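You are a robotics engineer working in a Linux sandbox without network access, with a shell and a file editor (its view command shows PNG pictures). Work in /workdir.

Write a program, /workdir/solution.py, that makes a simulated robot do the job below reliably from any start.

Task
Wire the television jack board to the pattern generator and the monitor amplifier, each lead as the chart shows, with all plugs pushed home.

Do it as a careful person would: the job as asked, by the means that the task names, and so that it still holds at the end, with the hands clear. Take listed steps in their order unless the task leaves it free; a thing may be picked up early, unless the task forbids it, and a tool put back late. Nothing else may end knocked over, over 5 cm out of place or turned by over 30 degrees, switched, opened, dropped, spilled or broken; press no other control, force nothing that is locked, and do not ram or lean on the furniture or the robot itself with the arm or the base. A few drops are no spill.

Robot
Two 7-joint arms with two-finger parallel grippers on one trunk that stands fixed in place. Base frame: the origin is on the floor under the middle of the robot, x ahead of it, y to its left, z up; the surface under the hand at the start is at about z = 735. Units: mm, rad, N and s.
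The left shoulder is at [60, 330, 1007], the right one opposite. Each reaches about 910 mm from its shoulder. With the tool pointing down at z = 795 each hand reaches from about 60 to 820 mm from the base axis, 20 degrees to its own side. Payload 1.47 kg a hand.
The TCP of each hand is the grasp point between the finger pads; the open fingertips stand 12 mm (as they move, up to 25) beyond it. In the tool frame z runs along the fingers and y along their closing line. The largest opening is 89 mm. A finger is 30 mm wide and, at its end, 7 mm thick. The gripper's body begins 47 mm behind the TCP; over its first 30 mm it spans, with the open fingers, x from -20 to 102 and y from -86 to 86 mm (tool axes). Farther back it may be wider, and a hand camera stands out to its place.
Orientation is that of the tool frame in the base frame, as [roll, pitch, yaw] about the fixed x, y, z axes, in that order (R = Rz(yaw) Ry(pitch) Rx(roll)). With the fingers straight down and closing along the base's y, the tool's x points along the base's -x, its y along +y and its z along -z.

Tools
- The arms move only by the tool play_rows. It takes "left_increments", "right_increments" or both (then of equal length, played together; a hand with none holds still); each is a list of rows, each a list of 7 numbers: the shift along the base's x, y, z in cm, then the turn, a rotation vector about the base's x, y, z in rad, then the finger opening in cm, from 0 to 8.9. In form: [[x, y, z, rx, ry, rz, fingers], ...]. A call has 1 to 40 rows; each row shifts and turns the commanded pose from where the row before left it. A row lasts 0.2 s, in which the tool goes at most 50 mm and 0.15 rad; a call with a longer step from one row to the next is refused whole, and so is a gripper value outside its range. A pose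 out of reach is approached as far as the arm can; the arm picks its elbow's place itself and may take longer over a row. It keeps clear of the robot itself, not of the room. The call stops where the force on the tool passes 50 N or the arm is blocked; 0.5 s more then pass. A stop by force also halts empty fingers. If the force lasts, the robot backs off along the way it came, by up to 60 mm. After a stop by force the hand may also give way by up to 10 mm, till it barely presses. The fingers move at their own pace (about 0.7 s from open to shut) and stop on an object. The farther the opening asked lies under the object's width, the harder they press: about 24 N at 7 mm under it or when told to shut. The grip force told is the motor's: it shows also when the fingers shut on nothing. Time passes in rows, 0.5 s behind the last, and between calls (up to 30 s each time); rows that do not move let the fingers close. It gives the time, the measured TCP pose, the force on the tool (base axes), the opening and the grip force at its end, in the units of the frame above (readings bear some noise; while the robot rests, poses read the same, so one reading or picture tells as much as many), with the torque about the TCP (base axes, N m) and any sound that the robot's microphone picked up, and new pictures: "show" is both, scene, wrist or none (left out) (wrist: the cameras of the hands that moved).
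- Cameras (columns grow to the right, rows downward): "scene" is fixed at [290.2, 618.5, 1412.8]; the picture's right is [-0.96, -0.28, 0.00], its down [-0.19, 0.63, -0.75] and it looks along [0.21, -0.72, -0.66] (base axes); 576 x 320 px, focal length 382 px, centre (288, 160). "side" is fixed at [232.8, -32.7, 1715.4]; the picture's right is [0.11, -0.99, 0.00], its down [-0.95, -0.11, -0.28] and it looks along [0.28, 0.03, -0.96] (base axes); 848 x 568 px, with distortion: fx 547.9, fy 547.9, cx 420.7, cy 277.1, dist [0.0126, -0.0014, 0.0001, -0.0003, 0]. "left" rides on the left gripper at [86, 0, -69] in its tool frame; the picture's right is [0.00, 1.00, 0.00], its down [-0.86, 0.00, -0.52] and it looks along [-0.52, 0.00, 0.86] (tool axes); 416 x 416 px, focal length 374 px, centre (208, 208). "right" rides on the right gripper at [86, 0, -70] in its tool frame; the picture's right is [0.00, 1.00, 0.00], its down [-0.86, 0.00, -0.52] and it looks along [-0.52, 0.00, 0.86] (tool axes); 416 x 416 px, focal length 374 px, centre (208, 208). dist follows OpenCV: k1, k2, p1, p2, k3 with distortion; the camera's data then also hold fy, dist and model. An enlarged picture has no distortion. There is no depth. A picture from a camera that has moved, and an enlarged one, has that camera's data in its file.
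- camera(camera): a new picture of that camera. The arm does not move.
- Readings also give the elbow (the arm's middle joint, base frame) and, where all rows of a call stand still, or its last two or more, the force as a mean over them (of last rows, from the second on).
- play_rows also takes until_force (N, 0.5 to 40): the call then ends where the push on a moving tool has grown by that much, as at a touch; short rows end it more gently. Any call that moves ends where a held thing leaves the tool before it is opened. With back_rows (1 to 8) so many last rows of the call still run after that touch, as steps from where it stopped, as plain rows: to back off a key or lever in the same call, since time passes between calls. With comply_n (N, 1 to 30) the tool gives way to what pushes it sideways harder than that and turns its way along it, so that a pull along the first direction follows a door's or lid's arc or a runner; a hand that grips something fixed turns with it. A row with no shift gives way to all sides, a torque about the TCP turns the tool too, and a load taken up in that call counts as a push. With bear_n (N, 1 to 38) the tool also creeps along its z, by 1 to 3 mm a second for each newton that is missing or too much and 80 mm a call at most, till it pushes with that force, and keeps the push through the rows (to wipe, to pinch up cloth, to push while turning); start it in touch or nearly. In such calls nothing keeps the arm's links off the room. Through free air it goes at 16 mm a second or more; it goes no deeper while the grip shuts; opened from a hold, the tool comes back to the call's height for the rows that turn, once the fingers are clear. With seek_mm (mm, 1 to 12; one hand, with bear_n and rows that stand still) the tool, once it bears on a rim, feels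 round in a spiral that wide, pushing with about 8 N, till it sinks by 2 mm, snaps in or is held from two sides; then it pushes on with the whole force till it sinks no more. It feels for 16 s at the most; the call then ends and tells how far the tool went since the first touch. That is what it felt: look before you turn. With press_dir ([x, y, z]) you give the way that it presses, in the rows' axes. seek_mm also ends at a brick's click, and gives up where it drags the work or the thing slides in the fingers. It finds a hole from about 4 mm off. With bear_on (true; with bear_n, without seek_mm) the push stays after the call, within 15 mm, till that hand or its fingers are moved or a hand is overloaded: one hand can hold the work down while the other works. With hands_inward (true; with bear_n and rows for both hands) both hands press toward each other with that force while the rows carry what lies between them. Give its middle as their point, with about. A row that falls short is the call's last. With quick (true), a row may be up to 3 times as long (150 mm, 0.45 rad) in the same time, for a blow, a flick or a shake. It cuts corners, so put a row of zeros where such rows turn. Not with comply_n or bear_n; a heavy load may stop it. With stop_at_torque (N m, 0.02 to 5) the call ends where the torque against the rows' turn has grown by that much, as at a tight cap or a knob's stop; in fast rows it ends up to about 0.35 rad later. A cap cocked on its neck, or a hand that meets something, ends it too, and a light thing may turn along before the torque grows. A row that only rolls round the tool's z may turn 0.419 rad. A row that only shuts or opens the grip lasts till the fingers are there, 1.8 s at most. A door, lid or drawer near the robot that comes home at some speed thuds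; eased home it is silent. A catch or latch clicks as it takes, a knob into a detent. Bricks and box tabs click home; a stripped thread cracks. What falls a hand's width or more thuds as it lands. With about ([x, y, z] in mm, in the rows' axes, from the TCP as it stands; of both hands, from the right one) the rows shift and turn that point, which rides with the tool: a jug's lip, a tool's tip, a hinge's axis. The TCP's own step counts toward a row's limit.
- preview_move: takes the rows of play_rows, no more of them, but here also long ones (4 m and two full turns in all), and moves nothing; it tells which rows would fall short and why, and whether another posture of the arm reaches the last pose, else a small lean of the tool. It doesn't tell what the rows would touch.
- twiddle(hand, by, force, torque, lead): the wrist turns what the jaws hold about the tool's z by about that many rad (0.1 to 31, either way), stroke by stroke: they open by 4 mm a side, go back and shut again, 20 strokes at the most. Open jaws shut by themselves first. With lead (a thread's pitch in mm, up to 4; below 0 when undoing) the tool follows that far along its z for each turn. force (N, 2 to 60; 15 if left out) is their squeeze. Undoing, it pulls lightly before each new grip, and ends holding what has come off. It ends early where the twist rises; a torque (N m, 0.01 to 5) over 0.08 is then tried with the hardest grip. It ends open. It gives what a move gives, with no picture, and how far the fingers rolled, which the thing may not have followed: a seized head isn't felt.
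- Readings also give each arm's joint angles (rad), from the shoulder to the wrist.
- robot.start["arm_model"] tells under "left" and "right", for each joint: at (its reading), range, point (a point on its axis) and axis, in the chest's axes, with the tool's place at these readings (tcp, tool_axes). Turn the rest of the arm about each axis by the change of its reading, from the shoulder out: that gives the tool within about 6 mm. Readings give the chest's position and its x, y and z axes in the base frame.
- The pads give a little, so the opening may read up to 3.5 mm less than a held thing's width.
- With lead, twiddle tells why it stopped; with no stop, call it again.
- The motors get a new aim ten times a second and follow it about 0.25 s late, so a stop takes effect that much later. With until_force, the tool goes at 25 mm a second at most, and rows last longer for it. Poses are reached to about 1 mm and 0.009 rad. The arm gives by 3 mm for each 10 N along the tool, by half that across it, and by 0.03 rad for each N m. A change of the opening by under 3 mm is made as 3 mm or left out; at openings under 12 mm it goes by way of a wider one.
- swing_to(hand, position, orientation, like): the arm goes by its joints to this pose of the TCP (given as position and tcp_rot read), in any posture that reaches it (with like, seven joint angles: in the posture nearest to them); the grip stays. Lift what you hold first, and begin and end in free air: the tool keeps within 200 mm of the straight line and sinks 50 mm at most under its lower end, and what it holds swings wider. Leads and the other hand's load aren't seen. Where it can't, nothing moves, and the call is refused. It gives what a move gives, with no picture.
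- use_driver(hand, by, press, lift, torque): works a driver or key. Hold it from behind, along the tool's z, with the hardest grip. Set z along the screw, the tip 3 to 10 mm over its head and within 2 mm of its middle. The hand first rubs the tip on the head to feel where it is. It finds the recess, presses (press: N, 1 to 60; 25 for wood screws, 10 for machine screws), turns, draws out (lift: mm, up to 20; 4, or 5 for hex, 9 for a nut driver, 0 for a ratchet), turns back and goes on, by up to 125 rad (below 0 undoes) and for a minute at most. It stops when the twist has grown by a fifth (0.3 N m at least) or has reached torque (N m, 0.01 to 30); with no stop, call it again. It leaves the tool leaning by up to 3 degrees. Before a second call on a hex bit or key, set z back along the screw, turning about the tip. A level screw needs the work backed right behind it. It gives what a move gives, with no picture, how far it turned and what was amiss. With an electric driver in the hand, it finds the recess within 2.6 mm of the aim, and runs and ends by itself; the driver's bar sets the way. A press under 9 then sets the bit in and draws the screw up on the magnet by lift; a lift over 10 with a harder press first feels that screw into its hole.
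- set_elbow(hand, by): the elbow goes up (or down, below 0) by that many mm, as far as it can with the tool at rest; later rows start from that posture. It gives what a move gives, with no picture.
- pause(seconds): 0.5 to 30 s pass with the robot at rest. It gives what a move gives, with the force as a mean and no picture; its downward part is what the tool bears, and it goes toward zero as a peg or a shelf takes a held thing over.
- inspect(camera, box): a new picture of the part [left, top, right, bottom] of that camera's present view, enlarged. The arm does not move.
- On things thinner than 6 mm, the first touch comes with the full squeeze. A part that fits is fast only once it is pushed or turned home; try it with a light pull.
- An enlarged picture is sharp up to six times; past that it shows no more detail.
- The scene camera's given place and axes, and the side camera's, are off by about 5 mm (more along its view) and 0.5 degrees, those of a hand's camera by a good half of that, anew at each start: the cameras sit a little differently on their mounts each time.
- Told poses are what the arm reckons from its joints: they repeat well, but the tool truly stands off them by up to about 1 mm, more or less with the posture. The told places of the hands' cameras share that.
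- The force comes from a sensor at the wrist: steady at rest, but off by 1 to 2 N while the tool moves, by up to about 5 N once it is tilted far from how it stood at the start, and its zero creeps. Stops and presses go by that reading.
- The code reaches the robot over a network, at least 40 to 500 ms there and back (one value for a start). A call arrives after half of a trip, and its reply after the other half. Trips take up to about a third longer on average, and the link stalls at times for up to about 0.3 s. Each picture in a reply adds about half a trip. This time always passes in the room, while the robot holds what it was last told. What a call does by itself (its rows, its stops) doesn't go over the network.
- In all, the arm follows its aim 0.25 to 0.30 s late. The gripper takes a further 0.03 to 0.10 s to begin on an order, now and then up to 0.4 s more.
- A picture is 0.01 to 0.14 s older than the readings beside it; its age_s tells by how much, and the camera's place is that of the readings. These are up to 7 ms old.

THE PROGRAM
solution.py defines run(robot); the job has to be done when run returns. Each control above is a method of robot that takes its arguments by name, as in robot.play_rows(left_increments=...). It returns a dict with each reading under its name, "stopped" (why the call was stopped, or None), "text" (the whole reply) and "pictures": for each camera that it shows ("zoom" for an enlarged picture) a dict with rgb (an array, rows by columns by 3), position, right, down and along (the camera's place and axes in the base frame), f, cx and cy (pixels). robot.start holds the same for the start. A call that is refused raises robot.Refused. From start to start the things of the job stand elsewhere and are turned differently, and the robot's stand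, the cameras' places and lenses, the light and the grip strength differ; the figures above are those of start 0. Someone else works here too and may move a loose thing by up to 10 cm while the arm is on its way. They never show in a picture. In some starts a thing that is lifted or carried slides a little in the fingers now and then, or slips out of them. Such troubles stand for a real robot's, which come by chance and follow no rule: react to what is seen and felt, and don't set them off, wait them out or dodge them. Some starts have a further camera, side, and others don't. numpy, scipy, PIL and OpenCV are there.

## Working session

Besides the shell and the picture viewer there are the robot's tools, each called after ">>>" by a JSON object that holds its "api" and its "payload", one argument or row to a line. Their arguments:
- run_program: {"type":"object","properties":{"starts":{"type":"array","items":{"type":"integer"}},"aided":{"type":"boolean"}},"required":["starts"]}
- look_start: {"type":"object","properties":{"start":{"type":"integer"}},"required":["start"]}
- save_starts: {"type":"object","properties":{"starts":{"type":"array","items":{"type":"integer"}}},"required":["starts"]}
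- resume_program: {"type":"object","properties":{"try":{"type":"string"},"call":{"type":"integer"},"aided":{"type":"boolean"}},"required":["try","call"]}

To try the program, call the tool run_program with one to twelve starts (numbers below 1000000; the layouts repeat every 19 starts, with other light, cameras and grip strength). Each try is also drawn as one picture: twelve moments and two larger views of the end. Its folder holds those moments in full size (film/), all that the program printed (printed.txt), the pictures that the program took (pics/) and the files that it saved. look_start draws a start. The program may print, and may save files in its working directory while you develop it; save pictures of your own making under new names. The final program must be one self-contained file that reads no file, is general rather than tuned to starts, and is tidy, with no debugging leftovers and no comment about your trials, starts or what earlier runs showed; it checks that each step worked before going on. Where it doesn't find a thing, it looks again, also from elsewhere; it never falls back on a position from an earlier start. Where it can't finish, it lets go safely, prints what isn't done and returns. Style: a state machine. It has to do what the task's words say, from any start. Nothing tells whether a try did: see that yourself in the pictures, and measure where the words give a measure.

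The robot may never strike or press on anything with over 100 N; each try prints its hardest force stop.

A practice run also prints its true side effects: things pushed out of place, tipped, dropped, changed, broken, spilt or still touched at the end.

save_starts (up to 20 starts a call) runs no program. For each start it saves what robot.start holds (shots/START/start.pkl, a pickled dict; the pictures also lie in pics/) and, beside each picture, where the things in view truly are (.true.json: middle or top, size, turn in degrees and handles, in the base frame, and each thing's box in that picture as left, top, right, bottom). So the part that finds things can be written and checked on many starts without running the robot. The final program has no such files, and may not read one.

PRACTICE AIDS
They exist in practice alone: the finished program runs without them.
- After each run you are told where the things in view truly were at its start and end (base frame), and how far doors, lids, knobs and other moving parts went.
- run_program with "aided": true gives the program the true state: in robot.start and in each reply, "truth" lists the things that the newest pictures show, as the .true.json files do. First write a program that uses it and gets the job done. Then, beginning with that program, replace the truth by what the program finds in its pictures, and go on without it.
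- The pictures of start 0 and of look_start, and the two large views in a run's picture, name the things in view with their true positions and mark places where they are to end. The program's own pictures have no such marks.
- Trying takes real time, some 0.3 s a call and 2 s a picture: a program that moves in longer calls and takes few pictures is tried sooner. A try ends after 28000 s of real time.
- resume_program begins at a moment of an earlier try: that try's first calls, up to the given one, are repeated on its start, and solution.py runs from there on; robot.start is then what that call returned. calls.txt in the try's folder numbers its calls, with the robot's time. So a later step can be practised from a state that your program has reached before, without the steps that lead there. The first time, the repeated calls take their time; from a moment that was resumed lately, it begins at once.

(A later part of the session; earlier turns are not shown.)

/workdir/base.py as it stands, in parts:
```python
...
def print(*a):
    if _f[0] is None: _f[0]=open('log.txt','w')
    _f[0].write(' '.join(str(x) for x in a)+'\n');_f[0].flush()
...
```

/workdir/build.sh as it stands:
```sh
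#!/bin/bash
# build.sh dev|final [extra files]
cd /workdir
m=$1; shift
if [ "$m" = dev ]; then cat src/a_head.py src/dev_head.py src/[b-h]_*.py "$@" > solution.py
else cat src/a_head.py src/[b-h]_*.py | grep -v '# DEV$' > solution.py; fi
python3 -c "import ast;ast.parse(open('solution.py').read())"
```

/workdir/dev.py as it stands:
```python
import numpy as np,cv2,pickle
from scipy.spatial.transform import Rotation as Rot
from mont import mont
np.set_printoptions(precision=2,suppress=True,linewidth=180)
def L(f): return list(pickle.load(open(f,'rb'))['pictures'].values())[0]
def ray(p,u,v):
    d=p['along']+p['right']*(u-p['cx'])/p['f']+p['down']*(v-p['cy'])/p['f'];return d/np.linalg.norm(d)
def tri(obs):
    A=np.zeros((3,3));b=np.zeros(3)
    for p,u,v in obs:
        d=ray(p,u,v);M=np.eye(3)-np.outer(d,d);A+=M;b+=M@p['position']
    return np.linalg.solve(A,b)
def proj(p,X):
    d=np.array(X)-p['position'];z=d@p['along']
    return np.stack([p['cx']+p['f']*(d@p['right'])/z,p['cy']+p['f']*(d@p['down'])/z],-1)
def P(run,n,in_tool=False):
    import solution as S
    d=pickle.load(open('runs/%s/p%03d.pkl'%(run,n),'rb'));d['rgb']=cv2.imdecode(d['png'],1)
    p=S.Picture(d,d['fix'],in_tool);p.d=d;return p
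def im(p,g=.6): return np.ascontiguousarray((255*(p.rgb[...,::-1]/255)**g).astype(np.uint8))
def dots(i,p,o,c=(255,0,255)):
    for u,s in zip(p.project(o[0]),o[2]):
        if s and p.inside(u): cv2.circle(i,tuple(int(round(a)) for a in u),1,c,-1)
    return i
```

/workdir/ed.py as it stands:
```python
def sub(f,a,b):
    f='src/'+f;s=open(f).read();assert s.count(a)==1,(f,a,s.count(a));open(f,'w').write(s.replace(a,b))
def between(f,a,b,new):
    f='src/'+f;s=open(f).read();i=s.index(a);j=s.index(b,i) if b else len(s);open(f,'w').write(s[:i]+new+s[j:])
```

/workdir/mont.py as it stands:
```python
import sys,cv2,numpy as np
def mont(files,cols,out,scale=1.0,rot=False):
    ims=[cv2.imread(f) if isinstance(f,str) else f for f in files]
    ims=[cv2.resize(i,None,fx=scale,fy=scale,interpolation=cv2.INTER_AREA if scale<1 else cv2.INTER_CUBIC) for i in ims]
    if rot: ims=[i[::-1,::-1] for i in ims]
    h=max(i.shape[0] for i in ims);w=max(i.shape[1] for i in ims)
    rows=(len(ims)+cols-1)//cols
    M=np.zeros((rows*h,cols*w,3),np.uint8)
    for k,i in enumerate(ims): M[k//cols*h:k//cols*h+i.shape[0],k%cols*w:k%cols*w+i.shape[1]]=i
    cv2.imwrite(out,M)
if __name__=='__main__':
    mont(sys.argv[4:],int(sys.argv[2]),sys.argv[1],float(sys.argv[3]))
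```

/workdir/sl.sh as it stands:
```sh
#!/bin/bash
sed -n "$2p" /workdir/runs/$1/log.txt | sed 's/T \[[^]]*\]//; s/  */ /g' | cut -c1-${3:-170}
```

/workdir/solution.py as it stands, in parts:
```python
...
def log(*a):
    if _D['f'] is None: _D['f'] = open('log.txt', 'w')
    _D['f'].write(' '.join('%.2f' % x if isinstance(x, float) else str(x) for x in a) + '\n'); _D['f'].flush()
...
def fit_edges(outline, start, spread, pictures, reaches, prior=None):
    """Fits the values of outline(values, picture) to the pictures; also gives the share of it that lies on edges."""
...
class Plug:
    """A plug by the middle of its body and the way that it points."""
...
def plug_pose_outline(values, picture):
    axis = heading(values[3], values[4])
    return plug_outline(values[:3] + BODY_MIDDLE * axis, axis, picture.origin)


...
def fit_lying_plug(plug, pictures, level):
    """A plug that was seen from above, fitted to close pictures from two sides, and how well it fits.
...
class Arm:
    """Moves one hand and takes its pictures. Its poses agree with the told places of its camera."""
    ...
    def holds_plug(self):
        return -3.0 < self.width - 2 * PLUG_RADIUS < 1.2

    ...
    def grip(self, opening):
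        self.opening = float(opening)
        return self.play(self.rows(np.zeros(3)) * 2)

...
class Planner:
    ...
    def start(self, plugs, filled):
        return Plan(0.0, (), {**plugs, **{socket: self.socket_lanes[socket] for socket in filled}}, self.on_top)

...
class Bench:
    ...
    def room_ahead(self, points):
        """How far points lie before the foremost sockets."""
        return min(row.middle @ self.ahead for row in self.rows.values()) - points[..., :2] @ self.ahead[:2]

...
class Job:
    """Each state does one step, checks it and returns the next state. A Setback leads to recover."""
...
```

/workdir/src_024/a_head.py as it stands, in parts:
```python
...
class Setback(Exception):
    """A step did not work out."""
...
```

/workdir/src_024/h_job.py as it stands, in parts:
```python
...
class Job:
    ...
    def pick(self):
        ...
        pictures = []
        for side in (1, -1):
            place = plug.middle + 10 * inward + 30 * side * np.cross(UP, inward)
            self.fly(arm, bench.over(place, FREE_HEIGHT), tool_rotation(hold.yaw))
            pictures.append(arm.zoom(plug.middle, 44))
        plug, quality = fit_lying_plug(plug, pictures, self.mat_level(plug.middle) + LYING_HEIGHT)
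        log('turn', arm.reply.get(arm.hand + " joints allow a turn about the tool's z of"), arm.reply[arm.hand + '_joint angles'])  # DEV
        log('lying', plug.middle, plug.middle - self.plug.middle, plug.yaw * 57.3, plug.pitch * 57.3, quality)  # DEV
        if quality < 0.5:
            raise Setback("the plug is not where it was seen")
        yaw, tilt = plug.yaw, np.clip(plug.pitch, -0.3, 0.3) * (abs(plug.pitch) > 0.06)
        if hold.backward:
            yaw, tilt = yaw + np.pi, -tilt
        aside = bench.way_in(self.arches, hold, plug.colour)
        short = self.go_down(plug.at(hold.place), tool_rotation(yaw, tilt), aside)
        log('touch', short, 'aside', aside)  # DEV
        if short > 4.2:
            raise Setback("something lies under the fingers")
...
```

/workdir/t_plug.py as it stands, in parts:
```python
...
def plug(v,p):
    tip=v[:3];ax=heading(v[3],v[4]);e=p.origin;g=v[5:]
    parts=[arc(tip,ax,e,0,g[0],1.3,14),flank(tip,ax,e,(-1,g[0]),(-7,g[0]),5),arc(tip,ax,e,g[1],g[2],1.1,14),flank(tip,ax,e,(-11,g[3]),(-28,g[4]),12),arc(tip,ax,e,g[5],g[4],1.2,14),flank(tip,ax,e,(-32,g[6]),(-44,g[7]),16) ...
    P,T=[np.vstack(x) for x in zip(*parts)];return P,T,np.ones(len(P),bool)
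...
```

View /workdir/runs/024_start70/film.png

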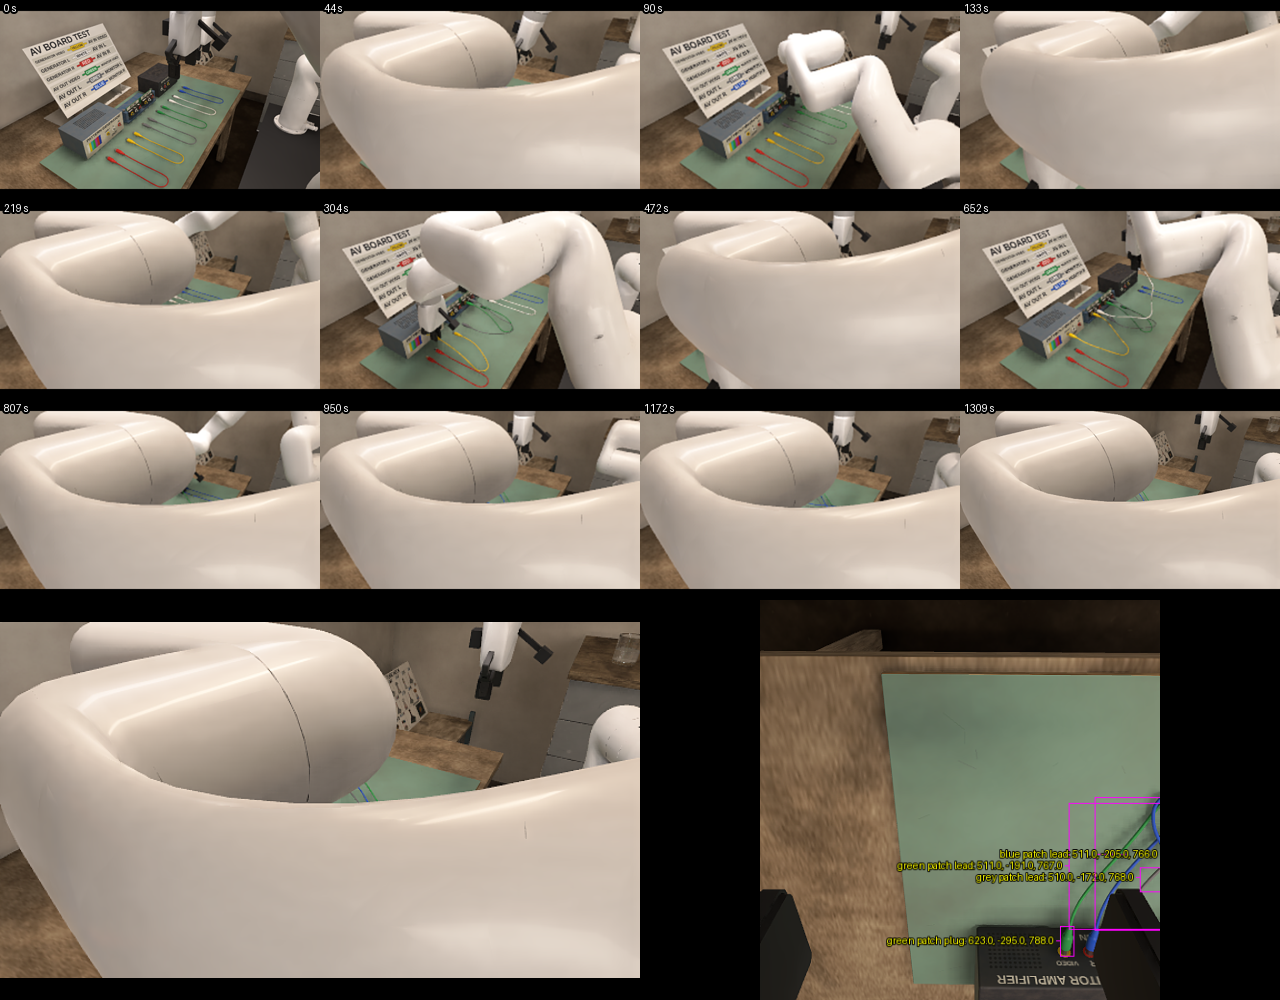

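```bash
cd /workdir && ./sl.sh 024_start73 850,895 130; grep -n "^calib" runs/024*/log.txt | awk '$NF<0.9'; grep -n -B4 "^lying" runs/024*/log.txt | awk '/pic/{p=$NF} /fits/{f=$0} /lying/ && $NF<0.66 {print $0, "pic", p; print f}' | sed 's/  */ /g' | cut -c1-190
```

```text
 pic 142
 fits [0.74 0.39 0.4 0.43 0.49 0.77 0.77 0.76] [ 0.03 -0.56 -0.42 -0.29 -0.12 0.03 0.03 0.03]
turn [6.283, -0.175] [-0.243, 0.396, 0.37, 1.822, -0.173, 0.955, -2.939]
lying [ 622.66 -312.35 752.22] [-1.07 0.22 -0.37] 2.39 1.90 0.77
r t=958.0 [ 617.9 -324.8 876.2] [ 2.6 -0.1 0.1] F [-0.3 -0.2 0. ] w 0.00 22.00 
r t=962.6 [ 617.6 -324.3 789.5] [ 2.6 -0.1 0.1] F [-0.4 0. 0.5] w 0.00 22.10 
r t=964.3 [ 617.8 -313.5 790.7] [2.1 0.4 0.2] F [-0.3 0. 0.1] w 0.00 21.80 
r t=965.6 [ 617.7 -313.5 790.7] [2.1 0.4 0.2] F [-0.3 0. 0.2] w 20.00 0.10 
r t=966.5 [ 617.7 -312.6 789.8] [ 2.1 -0.1 0.1] F [-0.2 -0.1 0.2] w 20.00 0.00 
r t=969.4 [ 617.8 -312.1 771.4] [ 2.1 -0.1 0.1] F [-0.3 0.1 0.6] w 20.00 0.00 stopped in row 11 (right hand): the force on the too
touch 0.35 aside [ -0.02 -12. -0. ]
r t=970.3 [ 618. -312.2 772.4] [ 2.1 -0.1 0.1] F [-0.5 0. 0.1] w 20.00 0.00 
r t=971.6 [ 618. -312.2 772.3] [ 2.6 -0.1 0.1] F [-0.4 0.2 0.2] w 13.10 27.90 
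r t=973.3 [ 617.6 -312.3 786.3] [ 2.6 -0.1 0.1] F [-0.2 0. -0.2] w 13.10 28.20 
r t=974.9 [ 616.7 -324.6 786.8] [ 2.6 -0.1 0.1] F [-0.3 0.3 0. ] w 13.10 27.50 
r t=978.1 [ 616.6 -323.9 838.3] [ 2.6 -0.1 0.1] F [-0.1 -0.2 -0.2] w 11.50 27.60 
== carry
 pic 143
held [-23.57 -0. 19.45] -> [-24.52 0.01 18.77] 18.84 0.88
SETBACK the plug slid in the fingers
== recover
r t=982.4 [ 617.5 -324.3 780.1] [ 2.6 -0.1 0.1] F [0.5 0. 0.7] w 11.50 28.10 stopped in row 17 (right hand): the force on the tool
r t=983.7 [ 616.7 -324.1 780.2] [ 2.6 -0.1 0.1] F [-0.2 -0.2 0.4] w 20.30 0.10 
== survey
r t=988.0 [ 616.5 -324.3 862.1] [ 2.6 -0.1 0.1] F [-0.2 0. 0.3] w 20.30 0.00 
r t=999.0 [ 501.9 -170.5 1016.7] [-0.3 0.2 -0.2] F [-0.1 -0.1 0.1] w 88.70 0.10 
 pic 144
l t=1002.0 [ 501.9 129.7 1016.6] [-0.1 -0.1 0.1] F [0.4 0.5 0.1] w 88.70 0.10 
 pic 145
loose red 624 227 0 0.99 | red 625 271 0 0.99 | grey 622 10 18 0.99 | blue 627 -323 -6 1.00
== choose
CHOSE blue [ 627.73 -323.08 752.59] ('AV OUT', 'R') [667.22 -97.84 746.79] right (24.0, False) 0.00 ['right']
l t=1005.8 [ 330. 430.5 1020. ] [-0.1 0. 0. ] F [0.3 0.4 0.4] w 88.70 0.00 
r t=1007.4 [ 573. -169.5 1016.3] [ 0.1 -0.2 0.1] F [-0.2 0. 0.3] w 88.70 0.10 
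swing right 1008.70 [ 573.33 -169.74 1017.45] [0.126, 0.211, 0.199, 1.637, -0.042, 1.3, -2.813] None
== sight_socket
r t=1010.7 [659. -98.1 861.7] [-0.4 -0.2 0.2] F [-0.4 -0.2 0.3] w 88.70 0.10 
 pic 146
sight False [ 0.28 -0.22 0. ] 1.00
== pick
r t=1013.5 [ 618.2 -353.4 876.9] [-5.8 0. -0.1] F [0. 0.2 0.4] w 88.70 0.10 
 pic 147
r t=1015.1 [ 617. -292.9 876.9] [-5.7 0. -0.1] F [-0.1 -0.1 0.1] w 88.70 0.00 
 pic 148
 fits [0.8 0.37 0.42 0.47 0.49 0.8 0.8 0.8 ] [ 0.02 -0.55 -0.33 -0.13 -0.13 0.02 0.02 0.02]
turn [6.283, -0.175] [-0.059, 0.387, 0.143, 1.805, -0.068, 0.955, -2.929]
runs/024_start61/log.txt:29:calib left [ 1.57 -1.06  3.42 -2.68 -2.67 -0.01] 0.82
runs/024_start64/log.txt:23:calib left [-0.46  0.35  1.67 -2.76 -0.43  2.99] 0.89
runs/024_start65/log.txt:38:calib right [ 1.02  0.83  3.11  0.43  1.81 -3.15] 0.72
runs/024_start73/log.txt:23:calib left [-0.1   2.42  2.28 -1.32 -2.4  -0.73] 0.76
runs/024_start58/log.txt:423:lying [521.37 169.74 752.55] [-2.71 0.06 0.61] 2.33 1.21 0.62 pic 92
runs/024_start58/log.txt-421- fits [0.59 0.41 0.38 0.47 0.46 0.58 0.6 0.62] [ 0.02 -0.55 -0.44 -0.31 -0.11 0.02 0.02 0.02]
runs/024_start65/log.txt:1007:lying [533.23 61.91 752.9 ] [ 1.36 -0.29 0.1 ] 12.00 1.05 0.64 pic 171
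runs/024_start65/log.txt-1005- fits [0.64 0.33 0.4 0.4 0.54 0.62 0.62 0.44] [ 0.02 -0.57 -0.44 -0.28 -0.06 0.02 0.02 0.18]
runs/024_start65/log.txt:1050:lying [494.48 38.14 752.9 ] [ 4.11 -1.57 0.1 ] -2.00 3.31 0.63 pic 176
runs/024_start65/log.txt-1048- fits [0.63 0.24 0.34 0.38 0.26 0.25 0.58 0.47] [ 0.06 -0.59 -0.43 -0.33 -0.23 -0.03 0.08 0.16]
runs/024_start66/log.txt:411:lying [573.15 220.11 753.34] [-3.37 0.26 0.97] 2.47 2.69 0.57 pic 88
runs/024_start66/log.txt-409- fits [0.55 0.41 0.39 0.45 0.47 0.56 0.55 0.57] [ 0.04 -0.59 -0.43 -0.28 -0.13 0.04 0.04 0.05]
runs/024_start66/log.txt:499:lying [572.69 -59.46 753.72] [-1.34 1.69 1.35] -0.05 1.65 0.62 pic 98
runs/024_start66/log.txt-497- fits [0.6 0.39 0.35 0.41 0.43 0.62 0.61 0.61] [ 0.03 -0.57 -0.41 -0.34 -0.1 0.03 0.03 0.03]
runs/024_start70/log.txt:507:lying [ 572.34 -209.7 753.41] [-3.14 -0.06 0.85] -0.11 1.25 0.64 pic 98
runs/024_start70/log.txt-505- fits [0.57 0.31 0.4 0.45 0.51 0.64 0.62 0.63] [ 0.02 -0.57 -0.4 -0.29 -0.04 0.02 0.02 0.03]
runs/024_start72/log.txt:210:lying [622.57 62.09 752.4 ] [-1.53 0.34 -0.43] 0.18 1.21 0.65 pic 60
runs/024_start72/log.txt-208- fits [0.55 0.37 0.45 0.4 0.64 0.56 0.65 0.62] [ 0.04 -0.56 -0.36 -0.3 0.02 0.04 0.02 0.03]
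runs/024_start72/log.txt:869:lying [ 622.64 -262.62 752.4 ] [-2.96 -0.37 -0.42] 2.17 2.47 0.61 pic 142
runs/024_start72/log.txt-867- fits [0.58 0.34 0.42 0.45 0.51 0.58 0.61 0.59] [ 0.03 -0.6 -0.36 -0.16 -0.13 0.03 0.04 0.03]
runs/024_start74/log.txt:379:lying [620.48 110.31 753.07] [-2.46 -0.72 0.79] -0.75 0.53 0.58 pic 79
runs/024_start74/log.txt-377- fits [0.58 0.33 0.39 0.35 0.52 0.58 0.58 0.58] [ 0.01 -0.58 -0.45 -0.26 -0.09 0.01 0.01 0.05]
runs/024_start74/log.txt:420:lying [620.14 173.39 753. ] [-2.79 -0.64 0.71] 2.45 -0.22 0.60 pic 84
runs/024_start74/log.txt-418- fits [0.6 0.32 0.31 0.39 0.48 0.57 0.6 0.58] [-0. -0.58 -0.4 -0.22 -0.13 -0. 0.04 0.04]
runs/024_start74/log.txt:641:lying [604.6 -78.86 753.04] [-0.84 -0.9 0.75] 0.28 3.88 0.64 pic 112
runs/024_start74/log.txt-639- fits [0.6 0.28 0.28 0.42 0.48 0.64 0.62 0.64] [ 0.07 -0.62 -0.46 -0.24 -0.11 0.07 0.07 0.07]
```

```bash
cd /workdir && cat > t_l2.py <<'E'
from dev import *
import solution as S
S.log=lambda *a:None
V=[]
for r,n,c,m,y in [('024_start66',88,'yellow',[573.15,220.11,753.34],2.47),('024_start74',79,'grey',[620.48,110.31,753.07],-.75),('024_start72',142,'blue',[622.64,-262.62,752.4],2.17)]:
    ps=[P(r,n-1),P(r,n)]
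    v,q=S.fit_edges(S.plug_pose_outline,m+[y/57.3,.02],[3,3,3,.1,.1],ps,[1.5,1,.7,.5,.35]);print(v,q)
    for p in ps: V.append(dots(im(p,.8),p,S.plug_pose_outline(v,p))[40:340,108:308].copy())
mont(V,6,'v/a.png',1.5)
E
python3 t_l2.py; sed -n 15,40p runs/024_start65/log.txt | cut -c1-100
```

```text
[573.36 220.11 752.87   0.05   0.04] 0.55
[620.98 110.29 752.25  -0.02   0.02] 0.545
[ 623.55 -262.66  750.4     0.03    0.03] 0.615
   pic 6
r t=17.9 [ 490.  -249.7 1030.7] [  0.1 -14.3  -0.3] F [0.  0.1 0.1] T [-0.01, 0.01, 0.0] w 88.80 0.1
   pic 7
   pic 8
row [ 589.15 -157.87  785.  ] 33.00 -> [ 581.07 -163.66  789.58] 0.00 32.00 [np.float64(0.34), np.fl
== calibrate
l t=23.0 [400.8 193.5 875.9] [-0.   0.1  0. ] F [ 0.  -0.2 -0.2] T [0.04, 0.01, -0.01] w 88.80 0.10 
l t=24.6 [400.8 193.6 876. ] [-0.   0.1  0. ] F [ 0.  -0.3 -0.2] T [0.06, 0.01, -0.01] w 60.00 0.00 
   pic 9
   pic 10
   pic 11
l t=26.6 [400.8 193.6 876. ] [-0.   0.1  0. ] F [ 0.  -0.4 -0.2] T [0.07, 0.01, -0.01] w 12.90 0.20 
   pic 12
   pic 13
calib left [ 0.01  1.32 -3.49 -1.14 -3.59 -0.96] 0.97
r t=29.1 [ 400.7 -136.4  875.9] [-0.2 -0.1  0.2] F [0.  0.  0.2] T [0.0, -0.01, 0.0] w 88.80 0.10  
r t=30.3 [ 400.7 -136.3  875.9] [-0.2 -0.1  0.2] F [ 0.  -0.1  0.1] T [0.01, -0.01, 0.0] w 60.00 0.1
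   pic 14
   pic 15
   pic 16
r t=32.4 [ 400.7 -136.3  875.9] [-0.2 -0.1  0.2] F [0.  0.  0.2] T [0.01, 0.0, 0.0] w 13.10 0.00  
   pic 17
   pic 18
calib right [ 1.02  0.83  3.11  0.43  1.81 -3.15] 0.72
== find_sockets
l t=34.6 [ 430.   160.  1029.6] [  0.1 -14.1  -0.1] F [ 0.3 -0.1 -0.5] T [0.02, 0.02, 0.0] w 88.80 0
```

View /workdir/v/a.png

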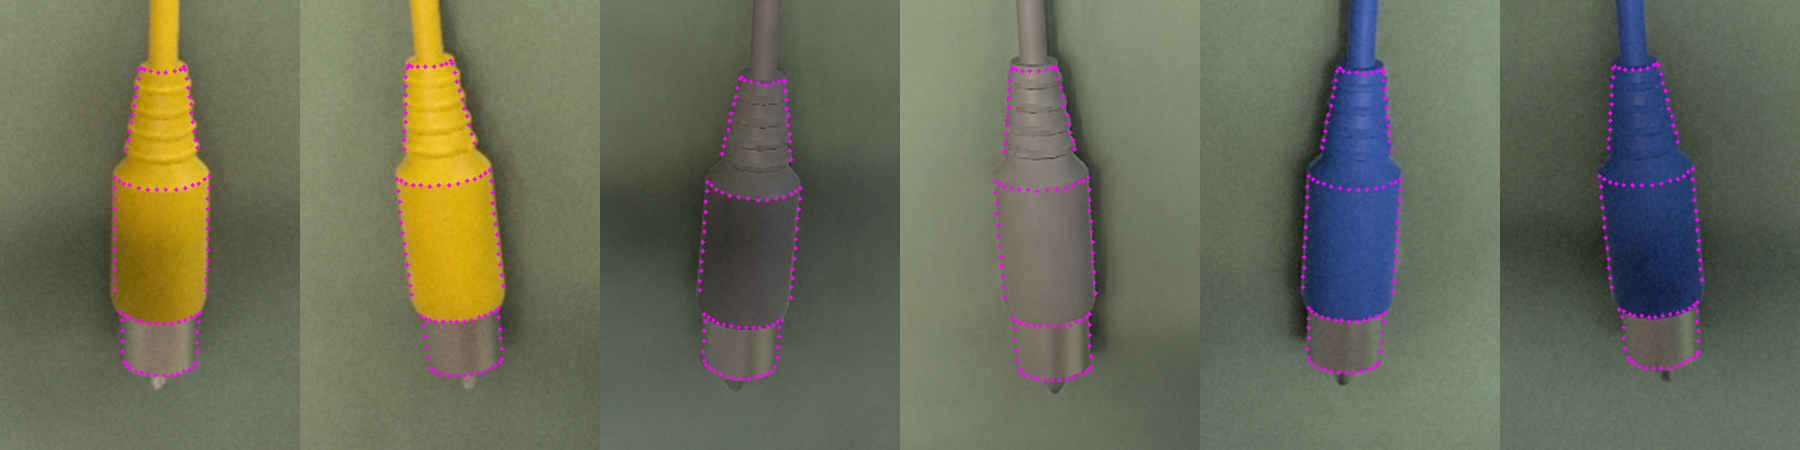

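```bash
cd /workdir && cat > t_l3.py <<'E'
from dev import *
import solution as S
S.log=lambda *a:None
for r,n,c,m,y in [('024_start66',88,'yellow',[573.15,220.11,753.34],2.47),('024_start74',79,'grey',[620.48,110.31,753.07],-.75),('024_start72',142,'blue',[622.64,-262.62,752.4],2.17)]:
    ps=[P(r,n-1),P(r,n)]
    for d in ([0,22,0],[0,-22,0],[-40,0,0],[-30,20,0]):
        pl,q=S.fit_lying_plug(S.Plug('red',np.array(m)+d,0.),ps,752.5);print(r,d,pl.middle-m,'%.2f'%q)
E
python3 t_l3.py
cat > src/x4.py <<'E'

# drop injection
import random as _r
_move = Arm.move
_J = {}
def _mv(self, position, rotation=None, step=40.0, **o):
    import inspect
    who = inspect.stack()[1].function
    j = _J['job']
    if who in ('carry', 'travel', 'line_up') and j.held is not None and self.holds_plug() and _J['n'] < 2 and len(j.bench.filled) >= _J['at'][_J['n']] and _J['r'].random() < 0.35:
        f = _J['r'].random(); _J['n'] += 1
        _move(self, self.position + f * (position - self.position), rotation, step)
        log('DROP', who, j.plug.colour, j.socket, self.position, j.bench.room_ahead(self.position))
        self.grip(17); self.grip(0)
    return _move(self, position, rotation, step, **o)
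Arm.move = _mv
def run(robot):
    r = _r.Random(int(np.asarray(robot.start['pictures']['left']['rgb']).sum()))
    _J.update(job=Job(robot), n=0, r=r, at=[r.randint(1, 5), r.randint(6, 10)])
    _J['job'].run()
E
grep -h "left the tool" runs/*/log.txt | cut -c1-120
```

```text
024_start66 [0, 22, 0] [-1.31 15.7   1.76] 0.17
024_start66 [0, -22, 0] [ -5.27 -15.04   5.56] 0.22
024_start66 [-40, 0, 0] [-51.15  -0.1   29.33] 0.41
024_start66 [-30, 20, 0] [-26.09  13.68   1.19] 0.23
024_start74 [0, 22, 0] [-1.7  15.1  -0.57] 0.10
024_start74 [0, -22, 0] [ -3.58 -14.2    8.35] 0.12
024_start74 [-40, 0, 0] [-34.49  -2.8   -0.57] 0.42
024_start74 [-30, 20, 0] [-25.21  12.12   1.66] 0.17
024_start72 [0, 22, 0] [ 1.7  15.71  3.35] 0.20
024_start72 [0, -22, 0] [ -2.4  -15.89   3.52] 0.24
024_start72 [-40, 0, 0] [-35.63   2.7    0.1 ] 0.44
024_start72 [-30, 20, 0] [-28.    15.97   9.55] 0.18
l t=175.5 [519.1  13.1 802.8] [-0.2  0.1  0.2] F [ 0.2  0.3 -0.2] T [-0.04, 0.05, 0.0] w 0.00 19.40 stopped in row 4 (le
r t=266.4 [ 517.6 -161.9  838.1] [ 0.  -0.  -0.1] F [ 0.   0.2 -0.1] T [-0.03, 0.0, 0.0] w 0.00 17.10 stopped in row 4 (
r t=1032.6 [ 428.2 -134.4  813.4] [-5.7  0.   0.1] F [ 0.4 -0.4 -0.6] T [0.05, 0.05, -0.01] w 0.00 22.20 stopped in row 
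r t=963.9 [553.8 -42.5 787.1] [ 6.1  0.4 -0.2] F [ 0.4  0.3 -0.3] T [-0.06, 0.05, 0.0] w 0.00 0.00 stopped in row 1 (rig
r t=1337.9 [525.9  23.6 775. ] [-171.1    0.3   -0.1] F [0.6 0.7 1.5] T [-0.09, -0.04, 0.02] w 11.30 25.60 stopped in ro
r t=1345.2 [467.5 -67.  789.6] [-166.2   -0.3    0. ] F [0.8 1.3 0.4] T [-0.12, -0.08, 0.02] w 11.30 26.40 stopped in ro
```

```bash
cd /workdir && sed -i "s/who in ('carry', 'travel', 'line_up')/who in ('carry', 'travel', 'rise')/" src/x4.py && python3 - <<'E'
from ed import *
sub('h_job.py','''        if quality < 0.5:
            raise Setback("the plug is not where it was seen")''','''        if quality < 0.45:
            raise Setback("the plug is not where it was seen")''')
E
./build.sh dev src/x4.py
```

```text
(no output)
```

>>> {"api": "run_program", "payload": {
  "starts": [76,77,78,79,88,91]
}}

```text
start 76: the program ran to its end; ended at 1865 s after 1023 calls; force stops 0; side effects: none; picture: runs/025_start76/film.png
truly, at the start (base frame, mm): yellow patch lead middle [398.0, 142.0, 748.0]; yellow patch plug middle [522.0, 164.0, 752.0], turned -90.0 degrees; yellow patch plug middle [522.0, 120.0, 752.0], turned -90.0 degrees; white patch lead middle [398.0, -182.0, 748.0]; white patch plug middle [522.0, -160.0, 752.0], turned -90.0 degrees; white patch plug middle [522.0, -204.0, 752.0], turned -90.0 degrees; red patch lead middle [398.0, 250.0, 748.0]; red patch plug middle [522.0, 272.0, 752.0], turned -90.0 degrees; red patch plug middle [522.0, 228.0, 752.0], turned -90.0 degrees; green patch lead middle [398.0, -74.0, 748.0]; green patch plug middle [522.0, -52.0, 752.0], turned -90.0 degrees; green patch plug middle [522.0, -96.0, 752.0], turned -90.0 degrees; grey patch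 lead middle [398.0, 34.0, 748.0]; grey patch plug middle [522.0, 56.0, 752.0], turned -90.0 degrees; grey patch plug middle [522.0, 12.0, 752.0], turned -90.0 degrees; blue patch lead middle [398.0, -290.0, 748.0]
truly, at the end (base frame, mm): yellow patch lead middle [455.0, 135.0, 766.0]; yellow patch plug middle [573.0, 205.0, 788.0], turned -90.0 degrees; yellow patch plug middle [573.0, 58.0, 788.0], turned -90.0 degrees; white patch lead middle [465.0, 98.0, 766.0]; white patch plug middle [573.0, 30.0, 788.0], turned -90.0 degrees; white patch plug middle [573.0, 173.0, 788.0], turned -90.0 degrees; red patch lead middle [464.0, 72.0, 768.0]; red patch plug middle [573.0, 2.0, 788.0], turned -90.0 degrees; red patch plug middle [573.0, 141.0, 788.0], turned -90.0 degrees; green patch lead middle [467.0, -136.0, 760.0]; green patch plug middle [573.0, -42.0, 788.0], turned -90.0 degrees; green patch plug middle [573.0, -245.0, 788.0], turned -90.0 degrees; grey patch lead middle [470.0, -106.0, 765.0]; grey patch plug middle [573.0, -181.0, 788.0], turned -90.0 degrees; grey patch plug middle [573.0, -70.0, 788.0], turned -90.0 degrees; blue patch lead middle [461.0, -155.0, 767.0]
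All twelve plugs are home.

start 77: the program ran to its end; ended at 1551 s after 880 calls; force stops 0; side effects: none; picture: runs/025_start77/film.png
truly, at the start (base frame, mm): yellow patch lead middle [398.0, 192.0, 748.0]; yellow patch plug middle [523.0, 214.0, 752.0], turned -90.0 degrees; yellow patch plug middle [523.0, 170.0, 752.0], turned -90.0 degrees; white patch lead middle [398.0, -132.0, 748.0]; white patch plug middle [522.0, -110.0, 752.0], turned -90.0 degrees; white patch plug middle [522.0, -154.0, 752.0], turned -90.0 degrees; red patch lead middle [398.0, 300.0, 748.0]; red patch plug middle [523.0, 322.0, 752.0], turned -90.0 degrees; red patch plug middle [523.0, 278.0, 752.0], turned -90.0 degrees; green patch lead middle [398.0, -24.0, 748.0]; green patch plug middle [522.0, -2.0, 752.0], turned -90.0 degrees; green patch plug middle [522.0, -46.0, 752.0], turned -90.0 degrees; grey patch lead middle [398.0, 84.0, 748.0]; grey patch plug middle [523.0, 106.0, 752.0], turned -90.0 degrees; grey patch plug middle [523.0, 62.0, 752.0], turned -90.0 degrees; blue patch lead middle [398.0, -240.0, 748.0]
truly, at the end (base frame, mm): yellow patch lead middle [455.0, 175.0, 765.0]; yellow patch plug middle [573.0, 255.0, 788.0], turned -90.0 degrees; yellow patch plug middle [573.0, 108.0, 788.0], turned -90.0 degrees; white patch lead middle [466.0, 152.0, 766.0]; white patch plug middle [573.0, 80.0, 788.0], turned -90.0 degrees; white patch plug middle [573.0, 223.0, 788.0], turned -90.0 degrees; red patch lead middle [464.0, 122.0, 768.0]; red patch plug middle [573.0, 52.0, 788.0], turned -90.0 degrees; red patch plug middle [573.0, 191.0, 788.0], turned -90.0 degrees; green patch lead middle [460.0, -92.0, 768.0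]; green patch plug middle [573.0, 8.0, 788.0], turned -90.0 degrees; green patch plug middle [573.0, -195.0, 788.0], turned -90.0 degrees; grey patch lead middle [461.0, -79.0, 768.0]; grey patch plug middle [573.0, -131.0, 788.0], turned -90.0 degrees; grey patch plug middle [573.0, -20.0, 788.0], turned -90.0 degrees; blue patch lead middle [464.0, -100.0, 763.0]
All twelve plugs are home.

start 78: the program ran to its end; ended at 1470 s after 798 calls; force stops 0; side effects: none; picture: runs/025_start78/film.png
truly, at the start (base frame, mm): yellow patch lead middle [498.0, 192.0, 748.0]; yellow patch plug middle [623.0, 214.0, 752.0], turned -90.0 degrees; yellow patch plug middle [623.0, 170.0, 752.0], turned -90.0 degrees; white patch lead middle [498.0, -132.0, 748.0]; white patch plug middle [622.0, -110.0, 752.0], turned -90.0 degrees; white patch plug middle [622.0, -154.0, 752.0], turned -90.0 degrees; red patch lead middle [498.0, 300.0, 748.0]; red patch plug middle [623.0, 322.0, 752.0], turned -90.0 degrees; red patch plug middle [623.0, 278.0, 752.0], turned -90.0 degrees; green patch lead middle [498.0, -24.0, 748.0]; green patch plug middle [622.0, -2.0, 752.0], turned -90.0 degrees; green patch plug middle [622.0, -46.0, 752.0], turned -90.0 degrees; grey patch lead middle [498.0, 84.0, 748.0]; grey patch plug middle [623.0, 106.0, 752.0], turned -90.0 degrees; grey patch plug middle [623.0, 62.0, 752.0], turned -90.0 degrees; blue patch lead middle [498.0, -240.0, 748.0]
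truly, at the end (base frame, mm): yellow patch lead middle [555.0, 184.0, 766.0]; yellow patch plug middle [673.0, 255.0, 788.0], turned -90.0 degrees; yellow patch plug middle [673.0, 108.0, 788.0], turned -90.0 degrees; white patch lead middle [566.0, 149.0, 766.0]; white patch plug middle [673.0, 80.0, 788.0], turned -90.0 degrees; white patch plug middle [673.0, 223.0, 788.0], turned -90.0 degrees; red patch lead middle [564.0, 121.0, 768.0]; red patch plug middle [673.0, 52.0, 788.0], turned -90.0 degrees; red patch plug middle [673.0, 191.0, 788.0], turned -90.0 degrees; green patch lead middle [561.0, -92.0, 767.0]; green patch plug middle [673.0, 8.0, 788.0], turned -90.0 degrees; green patch plug middle [673.0, -195.0, 788.0], turned -90.0 degrees; grey patch lead middle [560.0, -72.0, 768.0]; grey patch plug middle [673.0, -131.0, 788.0], turned -90.0 degrees; grey patch plug middle [673.0, -20.0, 788.0], turned -90.0 degrees; blue patch lead middle [562.0, -105.0, 766.0]
All twelve plugs are home.

start 79: the program ran to its end; ended at 1455 s after 809 calls; force stops 0; side effects: none; picture: runs/025_start79/film.png
truly, at the start (base frame, mm): yellow patch lead middle [348.0, 142.0, 748.0]; yellow patch plug middle [473.0, 164.0, 752.0], turned -90.0 degrees; yellow patch plug middle [473.0, 120.0, 752.0], turned -90.0 degrees; white patch lead middle [348.0, -182.0, 748.0]; white patch plug middle [472.0, -160.0, 752.0], turned -90.0 degrees; white patch plug middle [472.0, -204.0, 752.0], turned -90.0 degrees; red patch lead middle [348.0, 250.0, 748.0]; red patch plug middle [473.0, 272.0, 752.0], turned -90.0 degrees; red patch plug middle [473.0, 228.0, 752.0], turned -90.0 degrees; green patch lead middle [348.0, -74.0, 748.0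]; green patch plug middle [472.0, -52.0, 752.0], turned -90.0 degrees; green patch plug middle [472.0, -96.0, 752.0], turned -90.0 degrees; grey patch lead middle [348.0, 34.0, 748.0]; grey patch plug middle [473.0, 56.0, 752.0], turned -90.0 degrees; grey patch plug middle [472.0, 12.0, 752.0], turned -90.0 degrees; blue patch lead middle [348.0, -290.0, 748.0]
truly, at the end (base frame, mm): yellow patch lead middle [405.0, 134.0, 765.0]; yellow patch plug middle [523.0, 205.0, 788.0], turned -90.0 degrees; yellow patch plug middle [523.0, 58.0, 788.0], turned -90.0 degrees; white patch lead middle [416.0, 98.0, 766.0]; white patch plug middle [523.0, 30.0, 788.0], turned -90.0 degrees; white patch plug middle [523.0, 173.0, 788.0], turned -90.0 degrees; red patch lead middle [414.0, 72.0, 768.0]; red patch plug middle [523.0, 2.0, 788.0], turned -90.0 degrees; red patch plug middle [523.0, 141.0, 788.0], turned -90.0 degrees; green patch lead middle [411.0, -141.0, 767.0]; green patch plug middle [523.0, -42.0, 788.0], turned -90.0 degrees; green patch plug middle [523.0, -245.0, 788.0], turned -90.0 degrees; grey patch lead middle [410.0, -124.0, 768.0]; grey patch plug middle [523.0, -181.0, 788.0], turned -90.0 degrees; grey patch plug middle [523.0, -70.0, 788.0], turned -90.0 degrees; blue patch lead middle [411.0, -158.0, 767.0]
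All twelve plugs are home.

start 88: the program ran to its end; ended at 1556 s after 815 calls; force stops 0; side effects: none; picture: runs/025_start88/film.png
truly, at the start (base frame, mm): yellow patch lead middle [448.0, 92.0, 748.0]; yellow patch plug middle [573.0, 114.0, 752.0], turned -90.0 degrees; yellow patch plug middle [573.0, 70.0, 752.0], turned -90.0 degrees; white patch lead middle [448.0, -232.0, 748.0]; white patch plug middle [572.0, -210.0, 752.0], turned -90.0 degrees; white patch plug middle [572.0, -254.0, 752.0], turned -90.0 degrees; red patch lead middle [448.0, 200.0, 748.0]; red patch plug middle [573.0, 222.0, 752.0], turned -90.0 degrees; red patch plug middle [573.0, 178.0, 752.0], turned -90.0 degrees; green patch lead middle [448.0, -124.0, 748.0]; green patch plug middle [572.0, -102.0, 752.0], turned -90.0 degrees; green patch plug middle [572.0, -146.0, 752.0], turned -90.0 degrees; grey patch lead middle [448.0, -16.0, 748.0]; grey patch plug middle [572.0, 6.0, 752.0], turned -90.0 degrees; grey patch plug middle [572.0, -38.0, 752.0], turned -90.0 degrees; blue patch lead middle [448.0, -340.0, 748.0]
truly, at the end (base frame, mm): yellow patch lead middle [506.0, 85.0, 764.0]; yellow patch plug middle [623.0, 155.0, 788.0], turned -90.0 degrees; yellow patch plug middle [623.0, 8.0, 788.0], turned -90.0 degrees; white patch lead middle [519.0, 56.0, 766.0]; white patch plug middle [623.0, -20.0, 788.0], turned -90.0 degrees; white patch plug middle [623.0, 123.0, 788.0], turned -90.0 degrees; red patch lead middle [515.0, 21.0, 767.0]; red patch plug middle [623.0, -48.0, 788.0], turned -90.0 degrees; red patch plug middle [623.0, 91.0, 788.0], turned -90.0 degrees; green patch lead middle [511.0, -192.0, 767.0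]; green patch plug middle [623.0, -92.0, 788.0], turned -90.0 degrees; green patch plug middle [623.0, -295.0, 788.0], turned -90.0 degrees; grey patch lead middle [511.0, -172.0, 767.0]; grey patch plug middle [623.0, -231.0, 788.0], turned -90.0 degrees; grey patch plug middle [623.0, -120.0, 788.0], turned -90.0 degrees; blue patch lead middle [513.0, -204.0, 765.0]
All twelve plugs are home.

start 91: the program ran to its end; ended at 1451 s after 813 calls; force stops 0; side effects: none; picture: runs/025_start91/film.png
truly, at the start (base frame, mm): yellow patch lead middle [498.0, 192.0, 748.0]; yellow patch plug middle [623.0, 214.0, 752.0], turned -90.0 degrees; yellow patch plug middle [623.0, 170.0, 752.0], turned -90.0 degrees; white patch lead middle [498.0, -132.0, 748.0]; white patch plug middle [622.0, -110.0, 752.0], turned -90.0 degrees; white patch plug middle [622.0, -154.0, 752.0], turned -90.0 degrees; red patch lead middle [498.0, 300.0, 748.0]; red patch plug middle [623.0, 322.0, 752.0], turned -90.0 degrees; red patch plug middle [623.0, 278.0, 752.0], turned -90.0 degrees; green patch lead middle [498.0, -24.0, 748.0]; green patch plug middle [622.0, -2.0, 752.0], turned -90.0 degrees; green patch plug middle [622.0, -46.0, 752.0], turned -90.0 degrees; grey patch lead middle [498.0, 84.0, 748.0]; grey patch plug middle [623.0, 106.0, 752.0], turned -90.0 degrees; grey patch plug middle [623.0, 62.0, 752.0], turned -90.0 degrees; blue patch lead middle [498.0, -240.0, 748.0]
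truly, at the end (base frame, mm): yellow patch lead middle [555.0, 184.0, 766.0]; yellow patch plug middle [673.0, 255.0, 788.0], turned -90.0 degrees; yellow patch plug middle [673.0, 108.0, 788.0], turned -90.0 degrees; white patch lead middle [566.0, 148.0, 766.0]; white patch plug middle [673.0, 80.0, 788.0], turned -90.0 degrees; white patch plug middle [673.0, 223.0, 788.0], turned -90.0 degrees; red patch lead middle [564.0, 121.0, 768.0]; red patch plug middle [673.0, 52.0, 788.0], turned -90.0 degrees; red patch plug middle [673.0, 191.0, 788.0], turned -90.0 degrees; green patch lead middle [561.0, -92.0, 767.0]; green patch plug middle [673.0, 8.0, 788.0], turned -90.0 degrees; green patch plug middle [673.0, -195.0, 788.0], turned -90.0 degrees; grey patch lead middle [561.0, -76.0, 766.0]; grey patch plug middle [673.0, -131.0, 788.0], turned -90.0 degrees; grey patch plug middle [673.0, -20.0, 788.0], turned -90.0 degrees; blue patch lead middle [561.0, -110.0, 768.0]
All twelve plugs are home.
```

```bash
cd /workdir; python3 rep.py 025 14; cat src/e_chart.py
```

```text
025_start76 grip 26.9 Fmax 21 picks 20 lay 4 draw 6 snap 12 pop 0 press 0 judge 7.2..7.7 q0.74 q lying 0.69 held 0.76 ahead 0.82 calib 0.96
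     531 DROP rise white ('AV IN', 'L') [ 516.43 -136.06  785.35] 66.56
     536 SETBACK the plug slipped out
     1134 DROP rise grey ('MONITOR', 'L') [ 520.23 -100.66  830.05] 62.92
     1139 SETBACK the plug slipped out
     1155 DRAW right [501.38 -63.99 752.8 ] -0.58
     1163 SETBACK the fingers did not close on the cord alone
     1179 DRAW right [506.31 -59.76 752.8 ] -0.63
     1187 SETBACK the fingers did not close on the cord alone
     1203 DRAW right [499.42 -47.6  752.8 ] -0.73
     1228 DRAW right [488.05 -39.43 752.8 ] -0.70
     1253 DRAW right [472.69 -29.29 752.8 ] -0.67
     1278 DRAW right [459.71 -19.38 752.8 ] -0.72
     1397 SETBACK something lies under the fingers
025_start77 grip 27.9 Fmax 21 picks 17 lay 3 draw 2 snap 12 pop 0 press 0 judge 7.2..7.6 q0.84 q lying 0.67 held 0.75 ahead 0.89 calib 0.73
     247 DROP carry yellow ('GENERATOR', 'VIDEO') [513.19 255.35 838.3 ] 70.31
     248 l t=227.1 [513.2 255.4 838.3] [-0.3  0. {'heard': 'thud'}
     251 SETBACK the plug slipped out
     663 DRAW left [482.07 278.32 752.46] 0.00
     790 DROP carry green ('MONITOR', 'VIDEO') [ 517.21 -196.28  839.03] 66.96
     791 r t=864.1 [ 517.1 -196.3  839. ] [ 0.4 -{'heard': 'thud'}
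     794 SETBACK the plug slipped out
     965 DRAW right [ 515.89 -172.44  752.46] -0.42
025_start78 grip 24.9 Fmax 20 picks 16 lay 3 draw 1 snap 12 pop 0 press 0 judge 7.3..7.6 q0.85 q lying 0.72 held 0.79 ahead 0.86 calib 0.87
     370 DROP travel grey None [613.27  55.41 839.3 ] 70.00
     719 DROP rise green ('MONITOR', 'VIDEO') [616.82 -70.57 789.03] 66.37
     724 SETBACK the plug slipped out
     1033 DRAW right [609.45  66.92 752.99] 0.13
025_start79 grip 27.9 Fmax 20 picks 15 lay 1 draw 0 snap 12 pop 0 press 0 judge 7.3..7.5 q0.86 q lying 0.64 held 0.76 ahead 0.88 calib 0.78
     364 DROP rise grey ('AV OUT', 'L') [466.15  11.42 831.08] 66.09
     369 SETBACK the plug slipped out
     758 DROP rise green ('MONITOR', 'VIDEO') [ 466.85 -122.28  834.28] 65.21
     763 SETBACK the plug slipped out
025_start88 grip 27.9 Fmax 21 picks 16 lay 3 draw 0 snap 12 pop 0 press 0 judge 7.3..7.6 q0.85 q lying 0.62 held 0.78 ahead 0.86 calib 0.80
     386 DROP travel grey None [563.95 -34.8  838.5 ] 69.16
     859 DROP travel blue ('AV OUT', 'R') [ 508.75 -352.6  1001.9 ] 124.45
     860 r t=998.1 [ 508.7 -352.6 1001.8] [ 0.1  {'heard': 'thud'}
     866 SETBACK the plug slipped out
025_start91 grip 27.9 Fmax 20 picks 17 lay 4 draw 0 snap 12 pop 0 press 0 judge 7.3..7.6 q0.86 q lying 0.62 held 0.75 ahead 0.84 calib 0.75
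     487 DROP rise white ('AV IN', 'L') [ 616.87 -111.53  830.48] 66.48
     852 DROP rise blue ('MONITOR', 'R') [ 616.97 -228.23  813.38] 66.64
     857 SETBACK the plug slipped out


# ---------------------------------------------------------------- the chart

class Chart:
    """The chart's card as seen square on, at about a millimetre a cell.

    Each of its lines names two sockets, with a label in the lead's colour between them.
    """

    HALF_WIDTH, HALF_HEIGHT = 280, 170
    LABEL_HUES = {name: unit(np.subtract(HUES[name], HUES["grey"])) for name in ("yellow", "red", "green", "blue")}

    def __init__(self, pictures, centre, yaw):
        right, down = np.meshgrid(*(np.arange(-half, half) for half in (self.HALF_WIDTH, self.HALF_HEIGHT)))
        cells = centre - right[..., None] * left_of(yaw) - down[..., None] * heading(yaw, CHART_SLOPE)
        rgb = np.zeros(cells.shape, np.float32)
        for picture in pictures:
            pixels = picture.project(cells)
            rgb = np.where(picture.inside(pixels)[..., None], picture.sample(pixels, picture.rgb), rgb)
        logs = np.log(cv2.GaussianBlur(rgb, (0, 0), 0.6) + 6.0)
        paper = cv2.morphologyEx(logs.max(axis=-1), cv2.MORPH_CLOSE, np.ones((15, 15), np.uint8))
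        pale = paper > np.percentile(paper, 80) - 0.35
        self.ink = (paper - logs.max(axis=-1)) * pale
        hue = logs[..., ::2] - logs[..., 1:2]
        self.hue = hue - np.median(hue[pale], axis=0)
        self.label_column = self.find_labels()
        self.middle = cells[self.HALF_HEIGHT, self.label_column]
        self.rgb = rgb  # DEV

    def find_labels(self):
        """The column of cells along which the coloured labels stand one over the other."""
        amounts = []
        for hue in self.LABEL_HUES.values():
            coloured = self.hue @ hue > np.maximum(0.3, 0.9 * np.linalg.norm(self.hue, axis=-1))
            amounts.append(gaussian_filter1d(coloured.sum(axis=0) + 0.01, 25.0, mode="constant"))
        return int(np.clip(np.argmax(np.prod(amounts, axis=0)), 50, 2 * self.HALF_WIDTH - 50))

    def texts(self):
        """The pieces of text beside the labels: the row of each one's label, and its ink."""
        marks = (self.ink > 0.2).astype(np.uint8)
        pieces = cv2.connectedComponents(marks)[1]
        marks[np.isin(pieces, pieces[:, self.label_column - 48:self.label_column + 48])] = 0
        _, pieces, boxes, _ = cv2.connectedComponentsWithStats(cv2.dilate(marks, np.ones((1, 15), np.uint8)))
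        texts = []
        for number, (_, top, width, height, _) in enumerate(boxes):
            if 6 < height < 30 and 65 < width < 210 and top > 15:
                rows, columns = np.nonzero(pieces == number)
                slope, row = np.polyfit(columns - self.label_column, rows, 1)
                level = np.array([[1, 0, 0], [-slope, 1, slope * columns.mean()]])
                texts.append((int(row), cv2.warpAffine(self.ink * (pieces == number), level, marks.shape[::-1])))
        return texts

    def label_scores(self, row):
        """How much the label in a row is like each of the leads."""
        area = np.s_[max(row - 10, 0):row + 11, self.label_column - 45:self.label_column + 46]
        scores = {name: self.hue[area].mean(axis=(0, 1)) @ hue for name, hue in self.LABEL_HUES.items()}
        scores.update(white=0.0, grey=0.3 * self.ink[area].mean())
        log('label', row, np.array([scores[name] for name in LEADS]))  # DEV
        return [scores[name] for name in LEADS]

    def wiring(self):
        """The lead that belongs in each socket, or None where the card cannot be read beyond doubt."""
        texts = self.texts()
        if len(texts) < len(SOCKETS):
            return None
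        shapes, names = [word_shape(ink) for _, ink in texts], [lettering(" ".join(socket)) for socket in SOCKETS]
        likeness = np.array([[word_likeness(shape, name) for shape in shapes] for name in names])
        _, matches = linear_sum_assignment(likeness, maximize=True)
        rows = np.array([texts[match][0] for match in matches])
        leads = linear_sum_assignment([2 * self.label_scores(row) for row in rows], maximize=True)[1] % len(LEADS)
        log('chart', len(texts), likeness[:, matches].diagonal(), likeness[:, matches].diagonal() - np.sort(likeness[:, matches], axis=0)[-2], max(np.ptp(rows[leads == lead]) for lead in leads))  # DEV
        if likeness[:, matches].diagonal().min() < 0.3 or any(np.ptp(rows[leads == lead]) > 18 for lead in leads):
            return None
        return {socket: LEADS[lead] for socket, lead in zip(SOCKETS, leads)}


def word_shape(ink):
    """A level text's ink, cut to its outline and brought to one size."""
    rows = np.flatnonzero(ink.mean(axis=1) > 0.45 * ink.mean(axis=1).max())
    ink = ink[rows[0]:rows[-1] + 1]
    columns = np.flatnonzero(ink.max(axis=0) > 0.3 * ink.max())
    return cv2.resize(ink[:, columns[0]:columns[-1] + 1], (96, 12), interpolation=cv2.INTER_AREA)


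def lettering(text):
    """The shape of a text in bold capitals."""
    image = Image.new("L", (600, 80))
    ImageDraw.Draw(image).text((10, 10), text, fill=255, font=ImageFont.load_default(48), stroke_width=1)
    return word_shape(np.asarray(image, np.float32))


def word_likeness(seen, name):
    """Compares two shapes stretch by stretch, each with some play; the last letter counts most."""
    seen, name = (cv2.GaussianBlur(np.pad(shape, margin), (0, 0), 0.9)
                  for shape, margin in ((seen, ((1, 1), (4, 4))), (name, 0)))
    stretches = [(start, start + 24) for start in range(0, 73, 12)] + [(80, 96), (86, 96)]
    return np.mean([cv2.matchTemplate(seen[:, a:b + 8], name[:, a:b], cv2.TM_CCOEFF_NORMED).max() for a, b in stretches])
```

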